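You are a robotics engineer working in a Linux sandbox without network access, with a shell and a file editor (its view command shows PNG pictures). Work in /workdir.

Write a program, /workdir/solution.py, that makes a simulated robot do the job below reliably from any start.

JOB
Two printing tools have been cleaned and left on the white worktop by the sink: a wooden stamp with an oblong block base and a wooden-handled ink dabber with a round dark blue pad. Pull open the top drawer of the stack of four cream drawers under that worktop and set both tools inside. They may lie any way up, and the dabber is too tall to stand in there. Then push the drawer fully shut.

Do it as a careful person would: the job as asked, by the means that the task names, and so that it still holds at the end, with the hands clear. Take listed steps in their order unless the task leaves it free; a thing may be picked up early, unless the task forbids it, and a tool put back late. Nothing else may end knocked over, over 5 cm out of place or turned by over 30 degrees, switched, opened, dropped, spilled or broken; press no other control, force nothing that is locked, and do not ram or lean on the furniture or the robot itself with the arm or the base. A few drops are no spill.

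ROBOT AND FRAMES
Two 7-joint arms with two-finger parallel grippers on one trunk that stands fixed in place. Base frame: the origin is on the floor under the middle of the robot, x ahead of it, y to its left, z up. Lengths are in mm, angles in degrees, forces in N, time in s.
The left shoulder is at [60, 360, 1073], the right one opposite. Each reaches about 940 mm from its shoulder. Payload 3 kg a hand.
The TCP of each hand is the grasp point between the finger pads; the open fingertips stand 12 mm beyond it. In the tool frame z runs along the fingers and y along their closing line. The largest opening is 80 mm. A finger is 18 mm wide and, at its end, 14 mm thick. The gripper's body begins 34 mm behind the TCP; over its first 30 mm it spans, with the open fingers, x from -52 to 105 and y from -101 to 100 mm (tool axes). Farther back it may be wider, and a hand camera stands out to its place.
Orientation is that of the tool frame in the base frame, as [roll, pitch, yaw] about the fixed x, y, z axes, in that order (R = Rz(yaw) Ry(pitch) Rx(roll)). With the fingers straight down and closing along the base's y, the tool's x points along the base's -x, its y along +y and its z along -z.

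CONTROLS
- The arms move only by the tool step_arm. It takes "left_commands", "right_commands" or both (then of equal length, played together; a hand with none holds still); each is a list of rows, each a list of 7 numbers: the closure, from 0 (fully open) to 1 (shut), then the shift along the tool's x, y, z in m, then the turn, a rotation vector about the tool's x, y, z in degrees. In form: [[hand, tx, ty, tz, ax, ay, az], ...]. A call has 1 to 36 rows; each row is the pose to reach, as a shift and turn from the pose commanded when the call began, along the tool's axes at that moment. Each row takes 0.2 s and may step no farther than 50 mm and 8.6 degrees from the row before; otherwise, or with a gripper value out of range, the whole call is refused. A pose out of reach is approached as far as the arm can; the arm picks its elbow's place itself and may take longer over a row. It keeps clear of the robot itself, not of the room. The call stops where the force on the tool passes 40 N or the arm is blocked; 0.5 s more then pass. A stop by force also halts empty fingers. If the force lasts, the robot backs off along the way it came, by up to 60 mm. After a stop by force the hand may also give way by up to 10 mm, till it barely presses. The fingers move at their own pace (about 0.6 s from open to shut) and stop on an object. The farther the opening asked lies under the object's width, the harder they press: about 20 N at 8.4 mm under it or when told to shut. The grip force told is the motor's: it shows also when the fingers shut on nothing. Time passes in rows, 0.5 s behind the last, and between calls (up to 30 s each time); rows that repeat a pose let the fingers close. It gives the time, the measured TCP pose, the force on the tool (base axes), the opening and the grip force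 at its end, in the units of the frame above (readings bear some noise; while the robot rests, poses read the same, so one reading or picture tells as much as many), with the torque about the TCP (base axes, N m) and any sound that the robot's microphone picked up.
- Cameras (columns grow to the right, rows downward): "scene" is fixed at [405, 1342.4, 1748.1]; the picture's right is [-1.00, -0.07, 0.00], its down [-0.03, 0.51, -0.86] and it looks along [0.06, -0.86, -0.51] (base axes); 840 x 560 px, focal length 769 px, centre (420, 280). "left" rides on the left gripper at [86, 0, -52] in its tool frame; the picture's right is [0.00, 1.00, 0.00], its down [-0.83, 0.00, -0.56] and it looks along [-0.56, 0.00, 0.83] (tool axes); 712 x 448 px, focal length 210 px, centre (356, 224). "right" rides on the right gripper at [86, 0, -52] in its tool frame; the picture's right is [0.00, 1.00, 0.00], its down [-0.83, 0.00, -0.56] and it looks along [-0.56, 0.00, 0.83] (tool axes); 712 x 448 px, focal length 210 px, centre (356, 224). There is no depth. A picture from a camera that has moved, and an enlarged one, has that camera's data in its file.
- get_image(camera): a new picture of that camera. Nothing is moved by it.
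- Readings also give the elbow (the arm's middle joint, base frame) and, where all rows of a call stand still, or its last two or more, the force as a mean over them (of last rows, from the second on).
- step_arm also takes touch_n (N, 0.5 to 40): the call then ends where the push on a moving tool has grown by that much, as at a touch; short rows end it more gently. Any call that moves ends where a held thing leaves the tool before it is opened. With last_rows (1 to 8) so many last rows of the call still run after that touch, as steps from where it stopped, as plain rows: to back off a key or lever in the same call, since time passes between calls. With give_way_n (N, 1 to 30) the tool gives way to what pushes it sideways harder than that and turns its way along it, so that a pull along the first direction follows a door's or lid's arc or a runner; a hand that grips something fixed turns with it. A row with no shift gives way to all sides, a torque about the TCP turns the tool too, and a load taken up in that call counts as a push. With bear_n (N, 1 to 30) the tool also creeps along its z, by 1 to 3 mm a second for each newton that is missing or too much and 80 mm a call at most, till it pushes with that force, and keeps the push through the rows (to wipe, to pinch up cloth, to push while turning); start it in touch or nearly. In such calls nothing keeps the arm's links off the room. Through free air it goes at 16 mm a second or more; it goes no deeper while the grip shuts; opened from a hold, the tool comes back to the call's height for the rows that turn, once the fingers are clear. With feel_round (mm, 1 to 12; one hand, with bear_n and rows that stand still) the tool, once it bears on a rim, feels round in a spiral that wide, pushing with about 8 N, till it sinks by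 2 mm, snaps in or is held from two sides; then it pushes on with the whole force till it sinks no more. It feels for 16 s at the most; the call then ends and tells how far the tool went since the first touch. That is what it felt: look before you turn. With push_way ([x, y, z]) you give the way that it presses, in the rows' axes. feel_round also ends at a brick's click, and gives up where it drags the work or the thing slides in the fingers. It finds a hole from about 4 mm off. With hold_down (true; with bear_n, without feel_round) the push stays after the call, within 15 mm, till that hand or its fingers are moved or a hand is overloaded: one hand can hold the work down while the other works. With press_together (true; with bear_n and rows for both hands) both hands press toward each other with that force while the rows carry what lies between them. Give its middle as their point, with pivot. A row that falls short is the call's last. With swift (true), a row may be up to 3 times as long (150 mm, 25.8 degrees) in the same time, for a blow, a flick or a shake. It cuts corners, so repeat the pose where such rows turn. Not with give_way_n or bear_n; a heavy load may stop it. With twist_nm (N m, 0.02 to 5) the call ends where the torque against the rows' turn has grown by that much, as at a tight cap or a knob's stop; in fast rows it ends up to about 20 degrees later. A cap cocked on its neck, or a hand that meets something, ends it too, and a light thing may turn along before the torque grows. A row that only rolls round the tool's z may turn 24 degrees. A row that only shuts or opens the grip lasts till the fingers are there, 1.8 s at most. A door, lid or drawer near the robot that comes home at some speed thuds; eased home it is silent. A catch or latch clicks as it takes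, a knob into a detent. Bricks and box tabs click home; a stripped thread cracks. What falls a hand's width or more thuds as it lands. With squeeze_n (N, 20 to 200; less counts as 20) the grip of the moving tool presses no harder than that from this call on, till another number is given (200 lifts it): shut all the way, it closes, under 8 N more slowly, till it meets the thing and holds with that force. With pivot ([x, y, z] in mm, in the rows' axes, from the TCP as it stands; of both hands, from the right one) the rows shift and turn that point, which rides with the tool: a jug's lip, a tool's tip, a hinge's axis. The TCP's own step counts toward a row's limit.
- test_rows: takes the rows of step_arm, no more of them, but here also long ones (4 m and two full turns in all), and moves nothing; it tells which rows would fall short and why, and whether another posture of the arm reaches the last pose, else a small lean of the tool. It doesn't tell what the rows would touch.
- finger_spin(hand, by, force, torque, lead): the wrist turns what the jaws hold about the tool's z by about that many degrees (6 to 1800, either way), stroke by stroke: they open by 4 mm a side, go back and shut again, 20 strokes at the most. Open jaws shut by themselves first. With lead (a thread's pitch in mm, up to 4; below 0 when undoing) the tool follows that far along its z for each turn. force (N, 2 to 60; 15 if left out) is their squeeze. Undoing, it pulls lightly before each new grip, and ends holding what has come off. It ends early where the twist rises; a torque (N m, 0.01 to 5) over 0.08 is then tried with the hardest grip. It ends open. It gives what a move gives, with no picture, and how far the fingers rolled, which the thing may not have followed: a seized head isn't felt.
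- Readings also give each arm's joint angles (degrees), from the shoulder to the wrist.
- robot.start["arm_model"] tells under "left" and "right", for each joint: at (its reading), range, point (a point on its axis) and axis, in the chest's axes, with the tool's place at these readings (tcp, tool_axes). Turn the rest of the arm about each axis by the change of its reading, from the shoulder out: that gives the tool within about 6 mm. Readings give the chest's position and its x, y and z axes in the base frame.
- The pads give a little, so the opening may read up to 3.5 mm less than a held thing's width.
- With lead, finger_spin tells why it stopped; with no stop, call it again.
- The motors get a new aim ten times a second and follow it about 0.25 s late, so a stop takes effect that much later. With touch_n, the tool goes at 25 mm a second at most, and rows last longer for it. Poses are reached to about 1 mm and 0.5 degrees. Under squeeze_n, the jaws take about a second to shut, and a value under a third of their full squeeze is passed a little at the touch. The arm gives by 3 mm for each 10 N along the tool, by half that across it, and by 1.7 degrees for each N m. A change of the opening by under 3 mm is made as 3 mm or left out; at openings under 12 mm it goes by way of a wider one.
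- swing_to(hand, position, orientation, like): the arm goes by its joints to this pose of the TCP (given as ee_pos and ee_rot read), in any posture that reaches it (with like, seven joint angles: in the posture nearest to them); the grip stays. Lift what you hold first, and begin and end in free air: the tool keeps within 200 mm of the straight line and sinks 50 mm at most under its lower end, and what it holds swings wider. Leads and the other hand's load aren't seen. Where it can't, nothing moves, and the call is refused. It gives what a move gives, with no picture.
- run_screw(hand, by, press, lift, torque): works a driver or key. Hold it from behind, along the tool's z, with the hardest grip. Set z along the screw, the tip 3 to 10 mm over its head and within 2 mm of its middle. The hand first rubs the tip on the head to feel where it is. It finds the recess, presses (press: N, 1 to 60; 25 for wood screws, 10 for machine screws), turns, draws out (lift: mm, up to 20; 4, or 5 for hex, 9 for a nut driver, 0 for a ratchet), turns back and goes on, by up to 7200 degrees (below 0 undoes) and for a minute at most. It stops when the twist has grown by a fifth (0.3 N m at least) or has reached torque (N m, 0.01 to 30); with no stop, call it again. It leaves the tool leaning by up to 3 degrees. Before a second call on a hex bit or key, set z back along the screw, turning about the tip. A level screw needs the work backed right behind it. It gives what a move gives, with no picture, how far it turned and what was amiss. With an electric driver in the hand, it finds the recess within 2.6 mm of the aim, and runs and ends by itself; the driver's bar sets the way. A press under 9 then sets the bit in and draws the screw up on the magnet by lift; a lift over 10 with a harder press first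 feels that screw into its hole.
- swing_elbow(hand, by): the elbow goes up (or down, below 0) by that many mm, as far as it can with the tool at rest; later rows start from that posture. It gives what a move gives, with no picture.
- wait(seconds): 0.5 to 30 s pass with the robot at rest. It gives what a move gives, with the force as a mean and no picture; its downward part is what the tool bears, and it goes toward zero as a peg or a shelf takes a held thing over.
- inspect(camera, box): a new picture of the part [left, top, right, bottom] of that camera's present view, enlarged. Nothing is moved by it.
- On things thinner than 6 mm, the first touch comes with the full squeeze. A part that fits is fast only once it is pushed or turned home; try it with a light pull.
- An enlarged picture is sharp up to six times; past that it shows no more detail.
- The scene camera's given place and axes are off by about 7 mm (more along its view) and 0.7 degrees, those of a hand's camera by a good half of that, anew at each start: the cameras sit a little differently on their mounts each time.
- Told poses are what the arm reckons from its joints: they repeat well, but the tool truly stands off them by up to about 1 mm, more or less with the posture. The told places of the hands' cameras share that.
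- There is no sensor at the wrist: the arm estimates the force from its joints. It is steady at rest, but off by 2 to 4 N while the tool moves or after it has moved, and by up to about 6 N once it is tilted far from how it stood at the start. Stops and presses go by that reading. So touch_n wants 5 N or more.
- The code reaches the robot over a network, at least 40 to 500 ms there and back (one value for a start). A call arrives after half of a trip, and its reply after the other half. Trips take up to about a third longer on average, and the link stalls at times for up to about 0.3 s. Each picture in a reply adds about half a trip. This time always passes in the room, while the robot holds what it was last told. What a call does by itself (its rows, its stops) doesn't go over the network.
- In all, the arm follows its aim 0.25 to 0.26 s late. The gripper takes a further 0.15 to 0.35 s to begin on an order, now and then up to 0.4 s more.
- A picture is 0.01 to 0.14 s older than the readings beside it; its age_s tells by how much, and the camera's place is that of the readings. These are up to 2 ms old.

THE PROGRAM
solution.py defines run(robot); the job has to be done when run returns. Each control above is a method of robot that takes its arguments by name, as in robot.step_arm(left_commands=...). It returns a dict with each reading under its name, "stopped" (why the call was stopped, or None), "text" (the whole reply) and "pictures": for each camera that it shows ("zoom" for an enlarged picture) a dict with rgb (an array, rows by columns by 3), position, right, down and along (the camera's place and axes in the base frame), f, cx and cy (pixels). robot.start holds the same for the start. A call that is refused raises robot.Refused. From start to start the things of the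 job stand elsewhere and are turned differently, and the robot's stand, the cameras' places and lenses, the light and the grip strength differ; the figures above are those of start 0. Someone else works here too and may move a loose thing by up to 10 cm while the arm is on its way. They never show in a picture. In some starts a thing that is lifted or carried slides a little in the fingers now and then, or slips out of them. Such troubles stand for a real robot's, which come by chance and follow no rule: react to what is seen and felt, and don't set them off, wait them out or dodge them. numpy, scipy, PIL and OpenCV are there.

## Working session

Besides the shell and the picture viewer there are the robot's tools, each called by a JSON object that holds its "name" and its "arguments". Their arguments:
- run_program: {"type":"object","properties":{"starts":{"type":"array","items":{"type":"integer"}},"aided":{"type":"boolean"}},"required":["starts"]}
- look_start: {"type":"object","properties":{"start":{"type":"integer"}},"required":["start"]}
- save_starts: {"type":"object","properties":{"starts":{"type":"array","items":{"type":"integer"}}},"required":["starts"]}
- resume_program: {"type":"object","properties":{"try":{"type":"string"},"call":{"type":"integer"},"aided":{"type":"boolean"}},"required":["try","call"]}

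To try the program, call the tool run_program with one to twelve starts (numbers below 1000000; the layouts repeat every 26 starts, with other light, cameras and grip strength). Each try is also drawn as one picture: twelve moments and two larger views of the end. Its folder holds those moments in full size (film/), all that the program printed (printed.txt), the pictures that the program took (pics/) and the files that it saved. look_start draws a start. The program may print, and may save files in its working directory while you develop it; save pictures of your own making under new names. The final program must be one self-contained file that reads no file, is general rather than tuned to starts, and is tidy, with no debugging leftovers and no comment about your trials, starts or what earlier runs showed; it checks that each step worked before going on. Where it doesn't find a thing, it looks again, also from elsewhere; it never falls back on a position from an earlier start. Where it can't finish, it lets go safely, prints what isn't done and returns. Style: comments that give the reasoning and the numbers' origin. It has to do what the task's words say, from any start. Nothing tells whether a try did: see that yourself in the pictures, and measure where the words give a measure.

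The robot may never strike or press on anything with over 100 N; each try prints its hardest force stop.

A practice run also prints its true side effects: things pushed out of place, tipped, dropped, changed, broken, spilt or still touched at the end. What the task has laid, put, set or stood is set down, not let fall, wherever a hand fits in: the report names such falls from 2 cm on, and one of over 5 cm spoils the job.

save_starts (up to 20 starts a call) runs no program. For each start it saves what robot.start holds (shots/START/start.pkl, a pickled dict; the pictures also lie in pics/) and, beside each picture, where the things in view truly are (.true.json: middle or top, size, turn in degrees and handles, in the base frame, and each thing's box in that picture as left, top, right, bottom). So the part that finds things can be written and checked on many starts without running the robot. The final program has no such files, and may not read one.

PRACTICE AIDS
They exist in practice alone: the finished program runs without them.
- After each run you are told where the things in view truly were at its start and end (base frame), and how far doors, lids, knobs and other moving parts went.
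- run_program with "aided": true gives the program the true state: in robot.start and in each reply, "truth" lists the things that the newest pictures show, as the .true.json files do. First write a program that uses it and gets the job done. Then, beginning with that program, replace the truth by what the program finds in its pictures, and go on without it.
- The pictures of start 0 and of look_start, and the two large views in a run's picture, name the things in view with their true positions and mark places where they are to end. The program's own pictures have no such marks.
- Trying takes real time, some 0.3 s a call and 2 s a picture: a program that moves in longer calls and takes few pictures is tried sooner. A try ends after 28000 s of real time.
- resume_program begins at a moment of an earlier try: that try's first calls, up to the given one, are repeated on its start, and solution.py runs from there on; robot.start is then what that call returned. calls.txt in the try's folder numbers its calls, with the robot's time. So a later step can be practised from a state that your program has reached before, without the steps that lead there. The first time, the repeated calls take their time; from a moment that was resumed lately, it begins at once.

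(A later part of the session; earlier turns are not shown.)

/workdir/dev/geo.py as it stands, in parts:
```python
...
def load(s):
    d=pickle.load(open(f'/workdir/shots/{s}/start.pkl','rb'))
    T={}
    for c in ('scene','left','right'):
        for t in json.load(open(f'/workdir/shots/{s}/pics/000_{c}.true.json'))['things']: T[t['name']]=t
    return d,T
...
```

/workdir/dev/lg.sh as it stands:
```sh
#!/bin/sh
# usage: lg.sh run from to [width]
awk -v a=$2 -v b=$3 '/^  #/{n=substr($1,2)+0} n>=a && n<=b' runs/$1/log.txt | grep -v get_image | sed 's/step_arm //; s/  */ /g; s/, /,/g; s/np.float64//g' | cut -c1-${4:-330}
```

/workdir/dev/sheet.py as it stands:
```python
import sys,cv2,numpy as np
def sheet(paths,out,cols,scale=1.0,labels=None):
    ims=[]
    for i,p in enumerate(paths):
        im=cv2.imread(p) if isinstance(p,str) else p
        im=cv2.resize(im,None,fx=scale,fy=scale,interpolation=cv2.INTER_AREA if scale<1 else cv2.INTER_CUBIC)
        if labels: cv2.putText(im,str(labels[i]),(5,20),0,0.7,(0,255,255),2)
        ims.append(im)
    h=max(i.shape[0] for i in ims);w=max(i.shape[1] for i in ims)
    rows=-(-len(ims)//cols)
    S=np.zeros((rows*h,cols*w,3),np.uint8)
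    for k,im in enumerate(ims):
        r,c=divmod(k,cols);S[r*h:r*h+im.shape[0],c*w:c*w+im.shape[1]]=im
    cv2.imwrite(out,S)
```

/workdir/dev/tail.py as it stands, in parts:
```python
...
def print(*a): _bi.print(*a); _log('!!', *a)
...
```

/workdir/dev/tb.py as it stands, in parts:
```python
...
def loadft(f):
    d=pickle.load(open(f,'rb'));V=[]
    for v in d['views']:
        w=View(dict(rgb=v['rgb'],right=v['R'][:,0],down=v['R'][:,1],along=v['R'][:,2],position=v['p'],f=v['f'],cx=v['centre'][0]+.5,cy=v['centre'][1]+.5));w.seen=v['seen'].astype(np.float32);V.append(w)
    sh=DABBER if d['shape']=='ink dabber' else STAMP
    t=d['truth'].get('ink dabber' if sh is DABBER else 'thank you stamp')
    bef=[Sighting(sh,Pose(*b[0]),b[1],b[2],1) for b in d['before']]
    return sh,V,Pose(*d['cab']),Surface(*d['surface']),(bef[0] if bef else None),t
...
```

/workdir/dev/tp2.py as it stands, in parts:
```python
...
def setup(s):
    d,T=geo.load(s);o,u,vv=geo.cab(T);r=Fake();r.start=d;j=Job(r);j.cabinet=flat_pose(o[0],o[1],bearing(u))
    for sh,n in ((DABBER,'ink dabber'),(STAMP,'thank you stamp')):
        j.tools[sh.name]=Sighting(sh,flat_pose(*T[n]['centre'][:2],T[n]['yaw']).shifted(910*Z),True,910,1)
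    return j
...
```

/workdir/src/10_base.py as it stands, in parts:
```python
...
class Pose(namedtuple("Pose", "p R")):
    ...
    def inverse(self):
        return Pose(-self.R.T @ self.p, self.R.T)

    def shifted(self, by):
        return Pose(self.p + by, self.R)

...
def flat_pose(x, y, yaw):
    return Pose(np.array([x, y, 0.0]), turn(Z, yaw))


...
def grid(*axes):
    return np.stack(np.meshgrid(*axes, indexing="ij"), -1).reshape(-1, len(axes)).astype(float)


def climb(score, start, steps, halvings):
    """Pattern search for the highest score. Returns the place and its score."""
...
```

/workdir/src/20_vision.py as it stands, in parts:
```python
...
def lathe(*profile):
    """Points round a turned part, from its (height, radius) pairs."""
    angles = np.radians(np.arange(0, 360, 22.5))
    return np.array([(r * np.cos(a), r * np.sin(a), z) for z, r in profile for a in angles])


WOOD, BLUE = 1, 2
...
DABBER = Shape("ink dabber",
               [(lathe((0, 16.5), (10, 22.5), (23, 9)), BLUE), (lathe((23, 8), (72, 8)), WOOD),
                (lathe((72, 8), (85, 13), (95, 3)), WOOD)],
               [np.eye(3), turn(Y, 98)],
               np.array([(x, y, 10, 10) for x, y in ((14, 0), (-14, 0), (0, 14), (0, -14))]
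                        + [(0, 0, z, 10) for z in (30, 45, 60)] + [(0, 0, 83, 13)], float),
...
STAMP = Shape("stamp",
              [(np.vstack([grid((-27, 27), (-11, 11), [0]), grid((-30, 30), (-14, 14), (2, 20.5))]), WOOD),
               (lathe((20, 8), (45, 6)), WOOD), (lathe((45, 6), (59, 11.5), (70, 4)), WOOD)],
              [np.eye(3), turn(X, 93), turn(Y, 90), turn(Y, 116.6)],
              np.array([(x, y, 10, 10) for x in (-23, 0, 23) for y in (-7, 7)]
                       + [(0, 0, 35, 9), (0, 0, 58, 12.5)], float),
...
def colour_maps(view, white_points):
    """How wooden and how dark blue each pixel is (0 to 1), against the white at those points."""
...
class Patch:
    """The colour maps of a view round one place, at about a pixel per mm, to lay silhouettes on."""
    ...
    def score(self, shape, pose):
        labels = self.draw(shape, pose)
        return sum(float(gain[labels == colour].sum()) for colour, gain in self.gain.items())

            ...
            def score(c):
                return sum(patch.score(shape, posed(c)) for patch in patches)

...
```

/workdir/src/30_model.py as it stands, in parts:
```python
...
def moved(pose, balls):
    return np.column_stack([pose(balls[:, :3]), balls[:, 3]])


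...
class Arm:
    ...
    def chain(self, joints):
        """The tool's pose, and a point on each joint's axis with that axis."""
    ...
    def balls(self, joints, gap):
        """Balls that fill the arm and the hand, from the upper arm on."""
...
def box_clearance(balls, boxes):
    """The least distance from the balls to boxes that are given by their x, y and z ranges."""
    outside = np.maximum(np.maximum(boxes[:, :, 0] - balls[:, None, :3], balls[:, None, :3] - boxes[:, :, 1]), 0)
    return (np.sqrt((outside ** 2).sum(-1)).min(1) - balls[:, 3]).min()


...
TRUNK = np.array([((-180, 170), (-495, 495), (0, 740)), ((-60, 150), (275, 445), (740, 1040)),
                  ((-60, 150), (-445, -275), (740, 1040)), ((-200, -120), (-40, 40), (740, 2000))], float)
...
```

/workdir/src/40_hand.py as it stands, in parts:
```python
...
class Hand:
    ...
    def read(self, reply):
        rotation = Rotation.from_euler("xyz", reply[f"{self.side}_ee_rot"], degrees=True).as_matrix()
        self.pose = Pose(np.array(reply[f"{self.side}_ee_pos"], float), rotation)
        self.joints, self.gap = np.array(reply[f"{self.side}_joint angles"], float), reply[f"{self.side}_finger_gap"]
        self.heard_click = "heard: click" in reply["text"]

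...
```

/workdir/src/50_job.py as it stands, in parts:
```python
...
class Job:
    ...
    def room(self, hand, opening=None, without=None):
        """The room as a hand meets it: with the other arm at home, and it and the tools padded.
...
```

```bash
cd /workdir && dev/lg.sh 013_start11 38 68 220 | grep -v -E "swing_to|test_rows|plan_setting.*None"; echo; grep -E "^> (plan_pick|find)|!!" runs/013_start11/log.txt | tail -12 | cut -c1-150; echo; dev/lg.sh 013_start26 36 50 200 | grep -v -E "swing_to|test_rows"; echo; for s in 9 13 21 24 25 28; do grep INHAND runs/013_start$s/log.txt | sed 's/.*gap \([0-9.]*\) .*INHAND/\1/; s/  */ /g' | cut -c1-36 | paste -s -d'|'; done
```

```text
> find5 ink dabber z768: c[-147.6 81.7 786.1] up False m 0.58 err [0.9 0.5 0.1] tilt 98
> plan_setting 1.8s (17,'[ 328.8 219.2 1002. ] head 0 tilt 45','[-120. -85. 843.] head -90 tilt 45','[-120. -85. 823.] head -90 tilt 45')
> plan_pick 5.1s (13,'left','stamp','[328.9 219.1 967. ] head 0 tilt 45')
 #41 125.6 l c[ 259.5 222.4 1036.6] F[1.7,-1.8,1.0] gap 80.0 q[24,36,-2,85,-43,22,59] 
> find6 stamp z910: c[330.4 220.6 945. ] up True m 0.87 err [0.1 0.5 0. ] tilt 0
 #43 128.5 l c[330.6 224.2 964.6] F[0.6,-1.6,2.1] gap 80.0 q[21,55,0,62,-39,24,52] 
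> find7 stamp z910: c[333.8 220.3 945. ] up True m 0.73 err [3.5 0.2 0. ] tilt 0
 #45 129.8 l c[333.6 223.8 965.1] F[-0.5,-1.9,1.4] gap 80.0 q[21,56,0,60,-38,24,51] 
 #46 131.5 l c[333.6 223.8 965.2] F[-0.4,-2.0,1.7] gap 23.8 q[21,56,0,60,-38,24,51] INHAND [15.9 -1.8 11.3] tilt 3
> plan_setting 0.9s (17,'[ 333.6 223.5 1000.2] head 0 tilt 45','[-120. -85. 841.3] head -90 tilt 45','[-120. -85. 821.3] head -90 tilt 45')
 #47 133.7 l c[334.4 226.9 998.6] F[1.6,-1.3,-0.2] gap 23.4 q[20,53,1,61,-37,26,49] INHAND [16. -1.9 11.7] tilt 3
 #48 141.5 l c[-117.9 -83.1 998.7] F[1.8,-0.6,0.7] gap 23.4 q[51,25,2,107,-62,5,66] INHAND [16.6 -2.3 11.3] tilt 4
 #49 145.2 l c[-118.8 -82.5 839.9] F[0.1,0.4,0.9] gap 23.4 q[12,60,44,103,-50,0,-10] INHAND [15.3 -2.4 11.4] tilt 4
 #50 147.7 l c[-117.5 -82.7 841. ] F[0.3,1.2,-0.1] gap 23.4 q[12,60,44,103,-50,-1,-11] {'touch_n': 8} INHAND [15.6 -1.7 11.3] tilt 4 the left forearm leant on something,up to 43 N hardest press of base,trunk or arm so fa
 #51 155.4 l c[168.8 110.4 999.6] F[-0.6,-1.4,1.3] gap 23.4 q[48,35,-18,91,-42,22,72] INHAND [16.1 -1.7 11.6] tilt 4 hardest press of base,trunk or arm so far: 40 N
 #52 158.2 l c[334.3 220.2 984.9] F[1.6,-1.3,0.6] gap 23.4 q[25,55,-6,60,-28,24,45] INHAND [16.9 -2.2 11.3] tilt 4 hardest press of base,trunk or arm so far: 40 N
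 #53 159.8 l c[334.2 219.8 966.1] F[0.8,-1.6,2.3] gap 23.4 q[26,57,-7,60,-28,23,46] {'touch_n': 8} INHAND [16.2 -2.8 10.8] tilt 4 hardest press of base,trunk or arm so far: 40 N
 #54 161.5 l c[334.4 220.1 966.9] F[0.9,-1.9,2.0] gap 50.3 q[26,57,-7,61,-28,22,47] INHAND [17.7 -5. 13.2] tilt 0 hardest press of base,trunk or arm so far: 40 N
 #56 163.9 l c[ 334.2 220.3 1119.4] F[0.9,-0.5,1.0] gap 50.3 q[24,48,-3,53,-23,37,37] hardest press of base,trunk or arm so far: 40 N
 #57 165.5 l c[ 334.2 220.3 1119.4] F[0.9,-0.5,0.9] gap 80.0 q[24,48,-3,53,-23,37,37] hardest press of base,trunk or arm so far: 40 N
!! Looking again: the left hand stopped early (stopped in row 5 (left hand): the arm was blocked (forearm on something outside); the commanded pose is now the measured one).
 #60 174.4 r c[ 39.5 30.9 1169.1] F[1.2,1.7,1.0] gap 80.0 q[5,-6,16,115,-4,57,24] hardest press of base,trunk or arm so far: 40 N
> find8 stamp z910: c[331.6 212.7 945. ] up True m 0.77 err [ 0.3 -2.4 0. ] tilt 0
> plan_setting 0.8s (17,'[ 331.5 212.7 1002. ] head 0 tilt 45','[-120. -85. 843.] head -90 tilt 45','[-120. -85. 823.] head -90 tilt 45')
> plan_pick 3.3s (12,'left','stamp','[331.6 212.7 967. ] head 0 tilt 45')
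 #63 185.1 l c[ 259.7 210.1 1037.9] F[1.1,-1.5,1.5] gap 80.0 q[24,36,-1,83,-44,23,59] hardest press of base,trunk or arm so far: 40 N
> find9 stamp z910: c[330.1 215.7 945. ] up True m 0.86 err [-1.2 0.6 0. ] tilt 0
 #65 187.9 l c[329.2 212.8 967.4] F[0.9,-1.2,1.9] gap 80.0 q[21,56,0,61,-39,24,52] hardest press of base,trunk or arm so far: 40 N
> find10 stamp z910: c[335.9 215.3 945. ] up True m 0.72 err [4.5 0.2 0. ] tilt 0
 #67 189.5 l c[334.5 212.3 967.5] F[0.8,-0.7,1.5] gap 80.0 q[21,58,1,58,-38,25,51] hardest press of base,trunk or arm so far: 40 N
 #68 191.4 l c[334.5 212.2 967.5] F[0.8,-0.8,1.6] gap 23.4 q[21,58,1,58,-38,25,51] INHAND [17.5 0.9 12.9] tilt 3 hardest press of base,trunk or arm so far: 40 N
> plan_setting 0.7s (17,'[ 334.6 212.2 1002.5] head -0 tilt 45','[-120. -85. 843.5] head -90 tilt 45','[-120. -85. 823.5] head -90 tilt 45')

!! Looking again: the left hand stopped early (stopped in row 5 (left hand): the arm was blocked; the commanded pose is now the measured one).
> find17 stamp z910: c[336.6 217.  945. ] up True m 0.74 err [ 2.3 -2.1  0. ] tilt 0
> plan_pick 2.2s (12, 'left', 'stamp', '[336.6 217.  967. ] head 0 tilt 45')
> find18 stamp z910: c[334.3 220.  945. ] up True m 0.86 err [0.  0.9 0. ] tilt 0
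> find19 stamp z910: c[337.5 219.3 945. ] up True m 0.74 err [3.2 0.1 0. ] tilt 0
!! Looking again: the left hand stopped early (stopped in row 5 (left hand): the arm was blocked; the commanded pose is now the measured one).
> find20 stamp z910: c[338.7 219.4 945. ] up True m 0.71 err [ 2.3 -2.7  0. ] tilt 0
> plan_pick 2.6s (12, 'left', 'stamp', '[338.7 219.4 967. ] head 0 tilt 45')
> find21 stamp z910: c[335.6 222.4 945. ] up True m 0.87 err [-0.7  0.3  0. ] tilt 0
> find22 stamp z910: c[341.4 221.6 945. ] up True m 0.71 err [ 5.1 -0.5  0. ] tilt 0
> find23 stamp z768: c[-119.5  -79.4  803. ] up True m 0.88 err [0.6 0.3 1. ] tilt 0
!! Done: both tools are in the drawer and it is shut.

 #36 111.7 l c[ -77.3 -85. 1118. ] F[1.9,0.3,0.6] gap 79.9 q[14,-13,23,129,3,48,6] 
 #37 113.8 l c[ -92. 0.1 1118.3] F[0.4,-0.1,-0.8] gap 79.9 q[9,-10,19,121,8,77,26] 
> find5 stamp z768: c[-78. -90.1 803. ] up True m 0.87 err [-2.6 -4.9 1. ] tilt 0
> plan_setting 0.6s (26,'[ 318.6 -161.4 1005. ] head -0 tilt 45','[-165. 85. 816.8] head -0 tilt -35','[-158.9 85. 787. ] head -0 tilt -35')
> plan_pick 10.3s (16,'right','ink dabber','[ 318.6 -161.4 970. ] head -0 tilt 45')
 #40 124.5 r c[ 247.1 -160.8 1039. ] F[0.9,-4.9,-2.0] gap 79.9 q[15,33,8,88,-54,23,65] 
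> find6 ink dabber z910: c[ 378.6 -144.5 957.5] up True m 0.86 err [ 1.4 -0.7 -0.5] tilt 0
 #43 126.9 r c[ 247.1 -161. 1119. ] F[0.0,-2.0,0.5] gap 79.9 q[13,28,13,85,-46,30,55] 
!! Looking again: the ink dabber is 62 mm from where it was seen.
 #44 129.7 r c[ 39.1 30.6 1169.3] F[0.8,-2.2,-0.4] gap 79.9 q[27,28,26,69,-24,75,54] 
> find7 ink dabber z910: c[ 393.6 -141.8 957.5] up True m 0.74 err [ 1.4 -0.9 0.5] tilt 0
> plan_pick 2.4s None
!! Giving up: the ink dabber cannot be reached.
> plan_slides 2.4s (11,13,'right',(0,0,44),array([-39.6,37.2,110.6,134.2,-91.9,77.8,20.7]),0)
 #48 142.1 r c[-264.4 -450.1 1279.7] F[-3.3,-1.3,-0.6] gap 33.7 q[6,-55,0,132,0,102,6] 

19.3 [ 3.5 -0.2 12.4] tilt 2|19.2 [ 4.1 -0.1 12.1] tilt 2|19.1 [ 4.2 -0.8 12.3] tilt 1|18.8 [ 3.7 -0.3 11.1] tilt 1|49.7 [ 3.4 -0.9 10.5] tilt 0|17.3 [ 4.1 -0.2 8.9] tilt 0|17.3 [4.6 0.3 9.5] tilt 1|17.3 [4.3 0.4 8.8] tilt 70|17.3 [4.1 0.4 8.9] tilt 70|17.3 [ 6.4 -0.3 5.2] tilt 97|50.3 [ 6. -0.2 3.1] tilt 98
17.2 [5.9 0. 8.6] tilt 0|17.2 [6.1 0.1 8.8] tilt 0|17.2 [ 6.1 -0.3 9. ] tilt 70|17.2 [6.4 0.8 8.2] tilt 72 stopped i|50.2 [-14. -14.2 16.4] tilt 98|17.4 [ 7.4 -1. 8.3] tilt 1|17.3 [ 8.3 -1.3 7.7] tilt 1|17.0 [ 8.3 -0.2 8. ] tilt 1|16.6 [8.2 0.3 6.8] tilt 0|49.7 [ 7.1 -0.1 7.2] tilt 0
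16.9 [ 3. -0.6 10.7] tilt 0|16.9 [ 2.8 -0.1 10.3] tilt 0|16.7 [ 3. -0.5 10.2] tilt 0|16.5 [ 2.9 -0.2 10.2] tilt 0|50.6 [ 2.9 -0.2 10.2] tilt 0|17.4 [ 7.4 -0.2 9.7] tilt 0|17.2 [7.9 0.2 9.5] tilt 0|17.2 [ 7.2 -0.3 9.6] tilt 70|17.2 [ 7.4 -0.3 10.3] tilt 70|17.2 [ 8.2 0.3 10.2] tilt 70 stopped|50.2 [-13.9 14.3 17.6] tilt 98
16.8 [ 5. -1.1 9. ] tilt 3|16.8 [ 5.6 -1.3 8.6] tilt 3|16.5 [ 5.1 -1.2 9.1] tilt 2|16.5 [ 4.6 -0.4 8.8] tilt 2|50.4 [ 4.8 -1.4 9.8] tilt 0|17.1 [ 6.2 -0.1 10. ] tilt 0|17.1 [ 6.2 -0.3 10.7] tilt 0|16.8 [ 6.7 -0.4 10.4] tilt 70|16.8 [ 6.8 0.5 10.5] tilt 70|17.1 [8.4 0.8 8.1] tilt 84 stopped i|50.1 [-3.5 2.9 14.7] tilt 98
20.5 [ 2.8 0.2 13.8] tilt 0|20.5 [ 2.5 -0.2 14.1] tilt 0|20.5 [ 2. -0.3 13.3] tilt 0|20.1 [ 2.4 -0.1 12.5] tilt 0|50.2 [ 2.7 0. 13.5] tilt 0|17.5 [ 5.8 0.9 11.3] tilt 0|17.5 [ 6.7 0.7 11.3] tilt 0|17.5 [ 6.4 0.8 10.9] tilt 70|17.5 [ 7. 0.4 10.1] tilt 70|17.5 [7.9 0.8 8.8] tilt 77 stopped i|50.2 [-8.9 3.1 16.6] tilt 98
17.8 [ 5.1 -0.4 11.1] tilt 1|17.8 [ 4.7 -0.5 11.2] tilt 1|17.8 [ 4.6 0.2 11. ] tilt 1|17.8 [ 4.6 -0.8 10.4] tilt 0|49.6 [ 4.8 0.7 10.5] tilt 0|17.4 [ 9.3 -0.9 8.6] tilt 0|17.4 [ 9.4 -0.6 9.1] tilt 0|17.4 [ 8.9 -0.3 8.9] tilt 70|17.4 [ 9.7 -0.6 8.4] tilt 73 stopped|50.3 [-10.6 7.3 16.8] tilt 98
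```

```bash
cd /workdir && ls runs/013_start11/film runs/013_start11/pics | head -40 | paste -s; sed -n 48,52p runs/013_start11/calls.txt | cut -c1-300; python dev/tb.py runs/013_start11/ft{07,10,22,04}.pkl; cat > /tmp/a.py <<'EOF'
exec(open('dev/tp2.py').read().split("if __name__")[0])
j=setup(11);j.opening=297;L,R=j.hands;q=np.array([12,60,44,103,-50,-1,-11.]);room=j.room(L)
B=L.arm.balls(q,23);inv=j.cabinet.inverse()
for k,b in enumerate(B[:11]): print(k,inv(b[:3]),b[3],round(box_clearance(moved(inv,b[None]),room.boxes)),round(box_clearance(b[None],TRUNK)))
t,p,a=L.arm.chain(q);print(inv(p),a.round(2)*100)
EOF
python /tmp/a.py
```

```text
runs/013_start11/film:	00_0s.png	01_28s.png	02_48s.png	03_84s.png	04_108s.png	05_141s.png	06_174s.png	07_227s.png	08_277s.png	09_353s.png	10_421s.png	11_507s.png		runs/013_start11/pics:	000_left.json	000_left.png	000_right.json	000_right.png	000_scene.json	000_scene.png	006_right.json	006_right.png	036_left.json	036_left.png	038_left.json	038_left.png	052_left.json	052_left.png	058_left.json	058_left.png	060_left.json	060_left.png	082_right.json	082_right.png	086_left.json	086_left.png	088_left.json	088_left.png	109_right.json
48 141.5 s step_arm
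49 145.2 s step_arm
50 147.7 s step_arm
51 155.4 s step_arm
52 158.2 s step_arm
0 [-331.  503. 1168.] 75.0 323 71
1 [-224.  480. 1231.] 75.0 315 186
2 [-132.  190. 1001.] 85.0 71 277
3 [-133.  243. 1056.] 80.0 115 261
4 [-134.  296. 1111.] 70.0 170 248
5 [-134.  350. 1167.] 70.0 218 243
6 [-229.  390. 1207.] 70.0 292 178
7 [-185.  446. 1152.] 70.0 233 174
8 [-180.  116.  938.] 60.0 31 223
9 [-131.  123.  932.] 60.0 56 256
10 [-82. 130. 926.] 60.0 20 293
[[-492.  537. 1073.]
 [-492.  537. 1073.]
 [-224.  480. 1231.]
 [-207.  418. 1179.]
 [-131.  123.  932.]
 [-131.  123.  932.]
 [-113.  -14.  918.]] [[   0.    0. -100.]
 [  21.   98.    0.]
 [ -85.   18.  -50.]
 [  49.   63.  -60.]
 [  -1.   69.   72.]
 [  98.   14.  -12.]
 [  -1.   71.   71.]]
```

View /tmp/o.png

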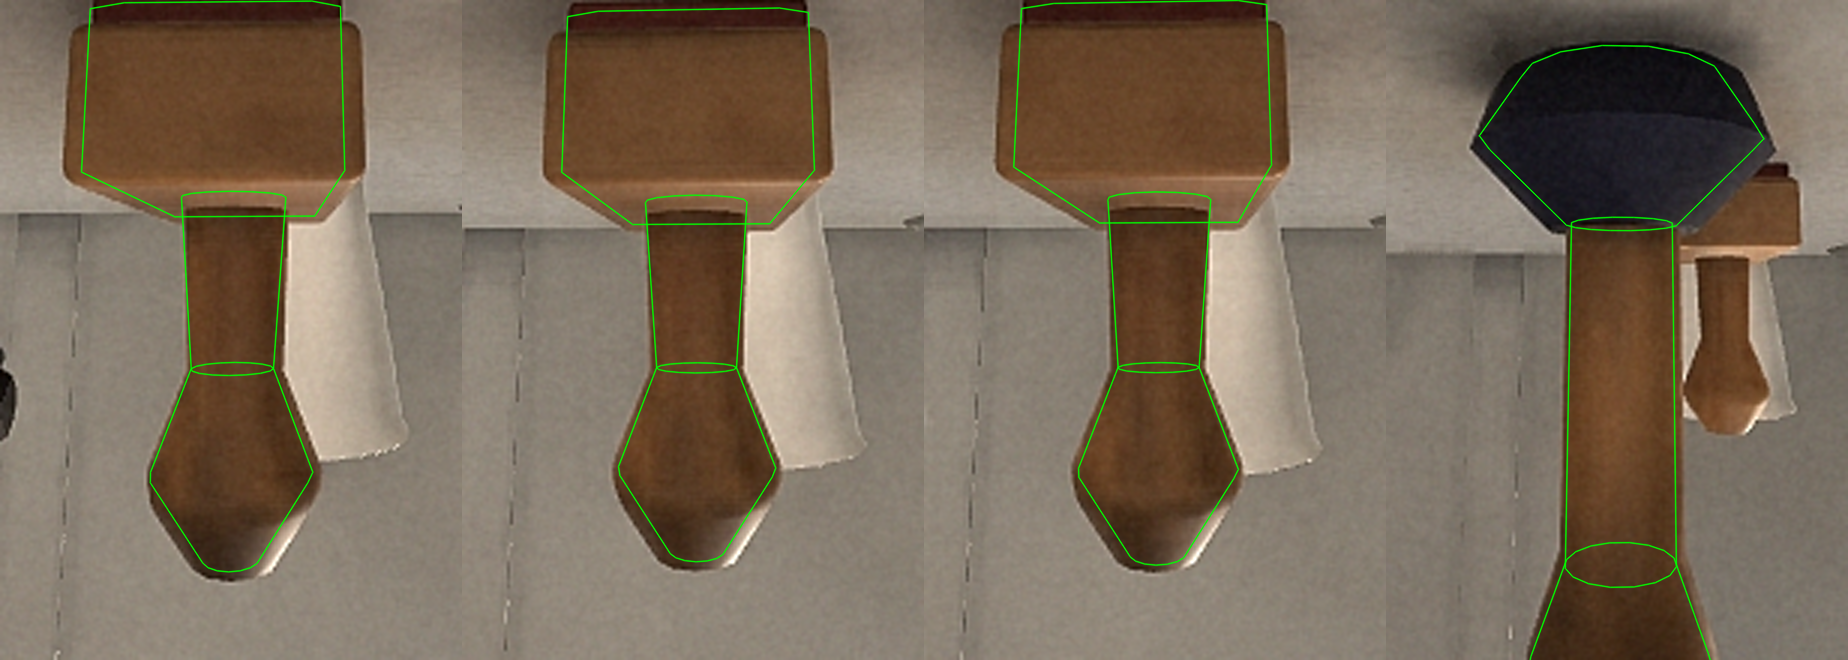

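```bash
cd /workdir && cat > dev/tb2.py <<'EOF'
exec(open('dev/tb.py').read().split("if __name__")[0])
D={'ink dabber':[], 'stamp':[]}
for f in sorted(glob.glob('runs/01[123]_start*/ft*.pkl')):
    sh,V,C,S,b,t=loadft(f)
    if not t or t['tilt']>0 or S.z!=910 or not b or int(f[-6:-4])>10: continue
    tp=flat_pose(*t['centre'][:2],t['yaw']).shifted(S.z*Z);v=V[0]
    dist=np.linalg.norm(v.camera.p-tp(40*Z))
    if dist>230: continue
    whites = C(grid(np.linspace(*S.x, 16), np.linspace(*S.y, 16), [S.z]))
    m=colour_maps(v,whites);pa=Patch(v,m,tp(45*Z));v.rgb=v.log=v.blue=v.white=None;D[sh.name].append((f,pa,tp,dist))
def dab(p):
    r0,z1,r1,z2,r2,rh,z3,z4,r4,r5=p
    return DABBER._replace(parts=[(lathe((0,r0),(z1,r1),(z2,r2)),BLUE),(lathe((z2,rh),(z3,rh)),WOOD),(lathe((z3,rh),(z4,r4),(95,r5)),WOOD)])
def sta(p):
    a,b,z0,z1,r1,z2,r2,z3,r3,r4=p
    return STAMP._replace(parts=[(grid((-a,a),(-b,b),(z0,z1)),WOOD),(lathe((z1,r1),(z2,r2)),WOOD),(lathe((z2,r2),(z3,r3),(70,r4)),WOOD)])
for name,mk,p0 in (('ink dabber',dab,[16.5,10,22.5,23,9,8,72,85,13,3]),('stamp',sta,[30,15,2.5,20.5,8,45,6,59,11.5,4])):
    L=D[name];print(name,len(L))
    p,s=climb(lambda p:sum(pa.score(mk(p),tp) for _,pa,tp,_ in L),p0,[1]*10,2);print(p,s)
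    E=[]
    for f,pa,tp,dist in L:
        c,_=climb(lambda c:pa.score(mk(p),tp.shifted((c[0],c[1],0))),(0,0),(4,4),4);E.append([dist,*c])
        if np.abs(c).max()>2.2: print(f,round(dist),c)
    E=np.array(E)
    for m in (E[:,0]<140,E[:,0]>140): print(E[m].mean(0),E[m].std(0))
EOF
python dev/tb2.py; python - <<'EOF'
import sys;sys.path.insert(0,'/workdir/dev');import geo
print({tuple(geo.load(s)[1][n]['size']) for s in range(26) for n in ('ink dabber','thank you stamp')})
EOF
```

```text
ink dabber 50
[17.8 10.8 22.2 23.2  9.2  8.2 70.  85.2 12.   3. ] 95445.15203857422
runs/011_start6/ft07.pkl 104 [2.2 0. ]
runs/012_start13/ft06.pkl 180 [ 2.2 -0.8]
runs/012_start17/ft07.pkl 95 [3.2 1.5]
runs/012_start19/ft06.pkl 179 [-3.2  1. ]
[98.4  0.5  0.2] [4.3 1.1 0.5]
[181.1  -0.2   0.2] [3.5 1.2 0.6]
stamp 55
[31.  14.5  3.8 20.   7.  46.   6.  59.2 11.5  3.8] 96150.52465820312
runs/013_start11/ft09.pkl 179 [-2.5  0.5]
[102.5  -0.4   0.1] [4.1 0.7 0.5]
[179.9  -0.1   0.1] [4.  1.  0.5]
{(48.0, 48.0, 95.0), (64.0, 32.0, 70.0)}
```

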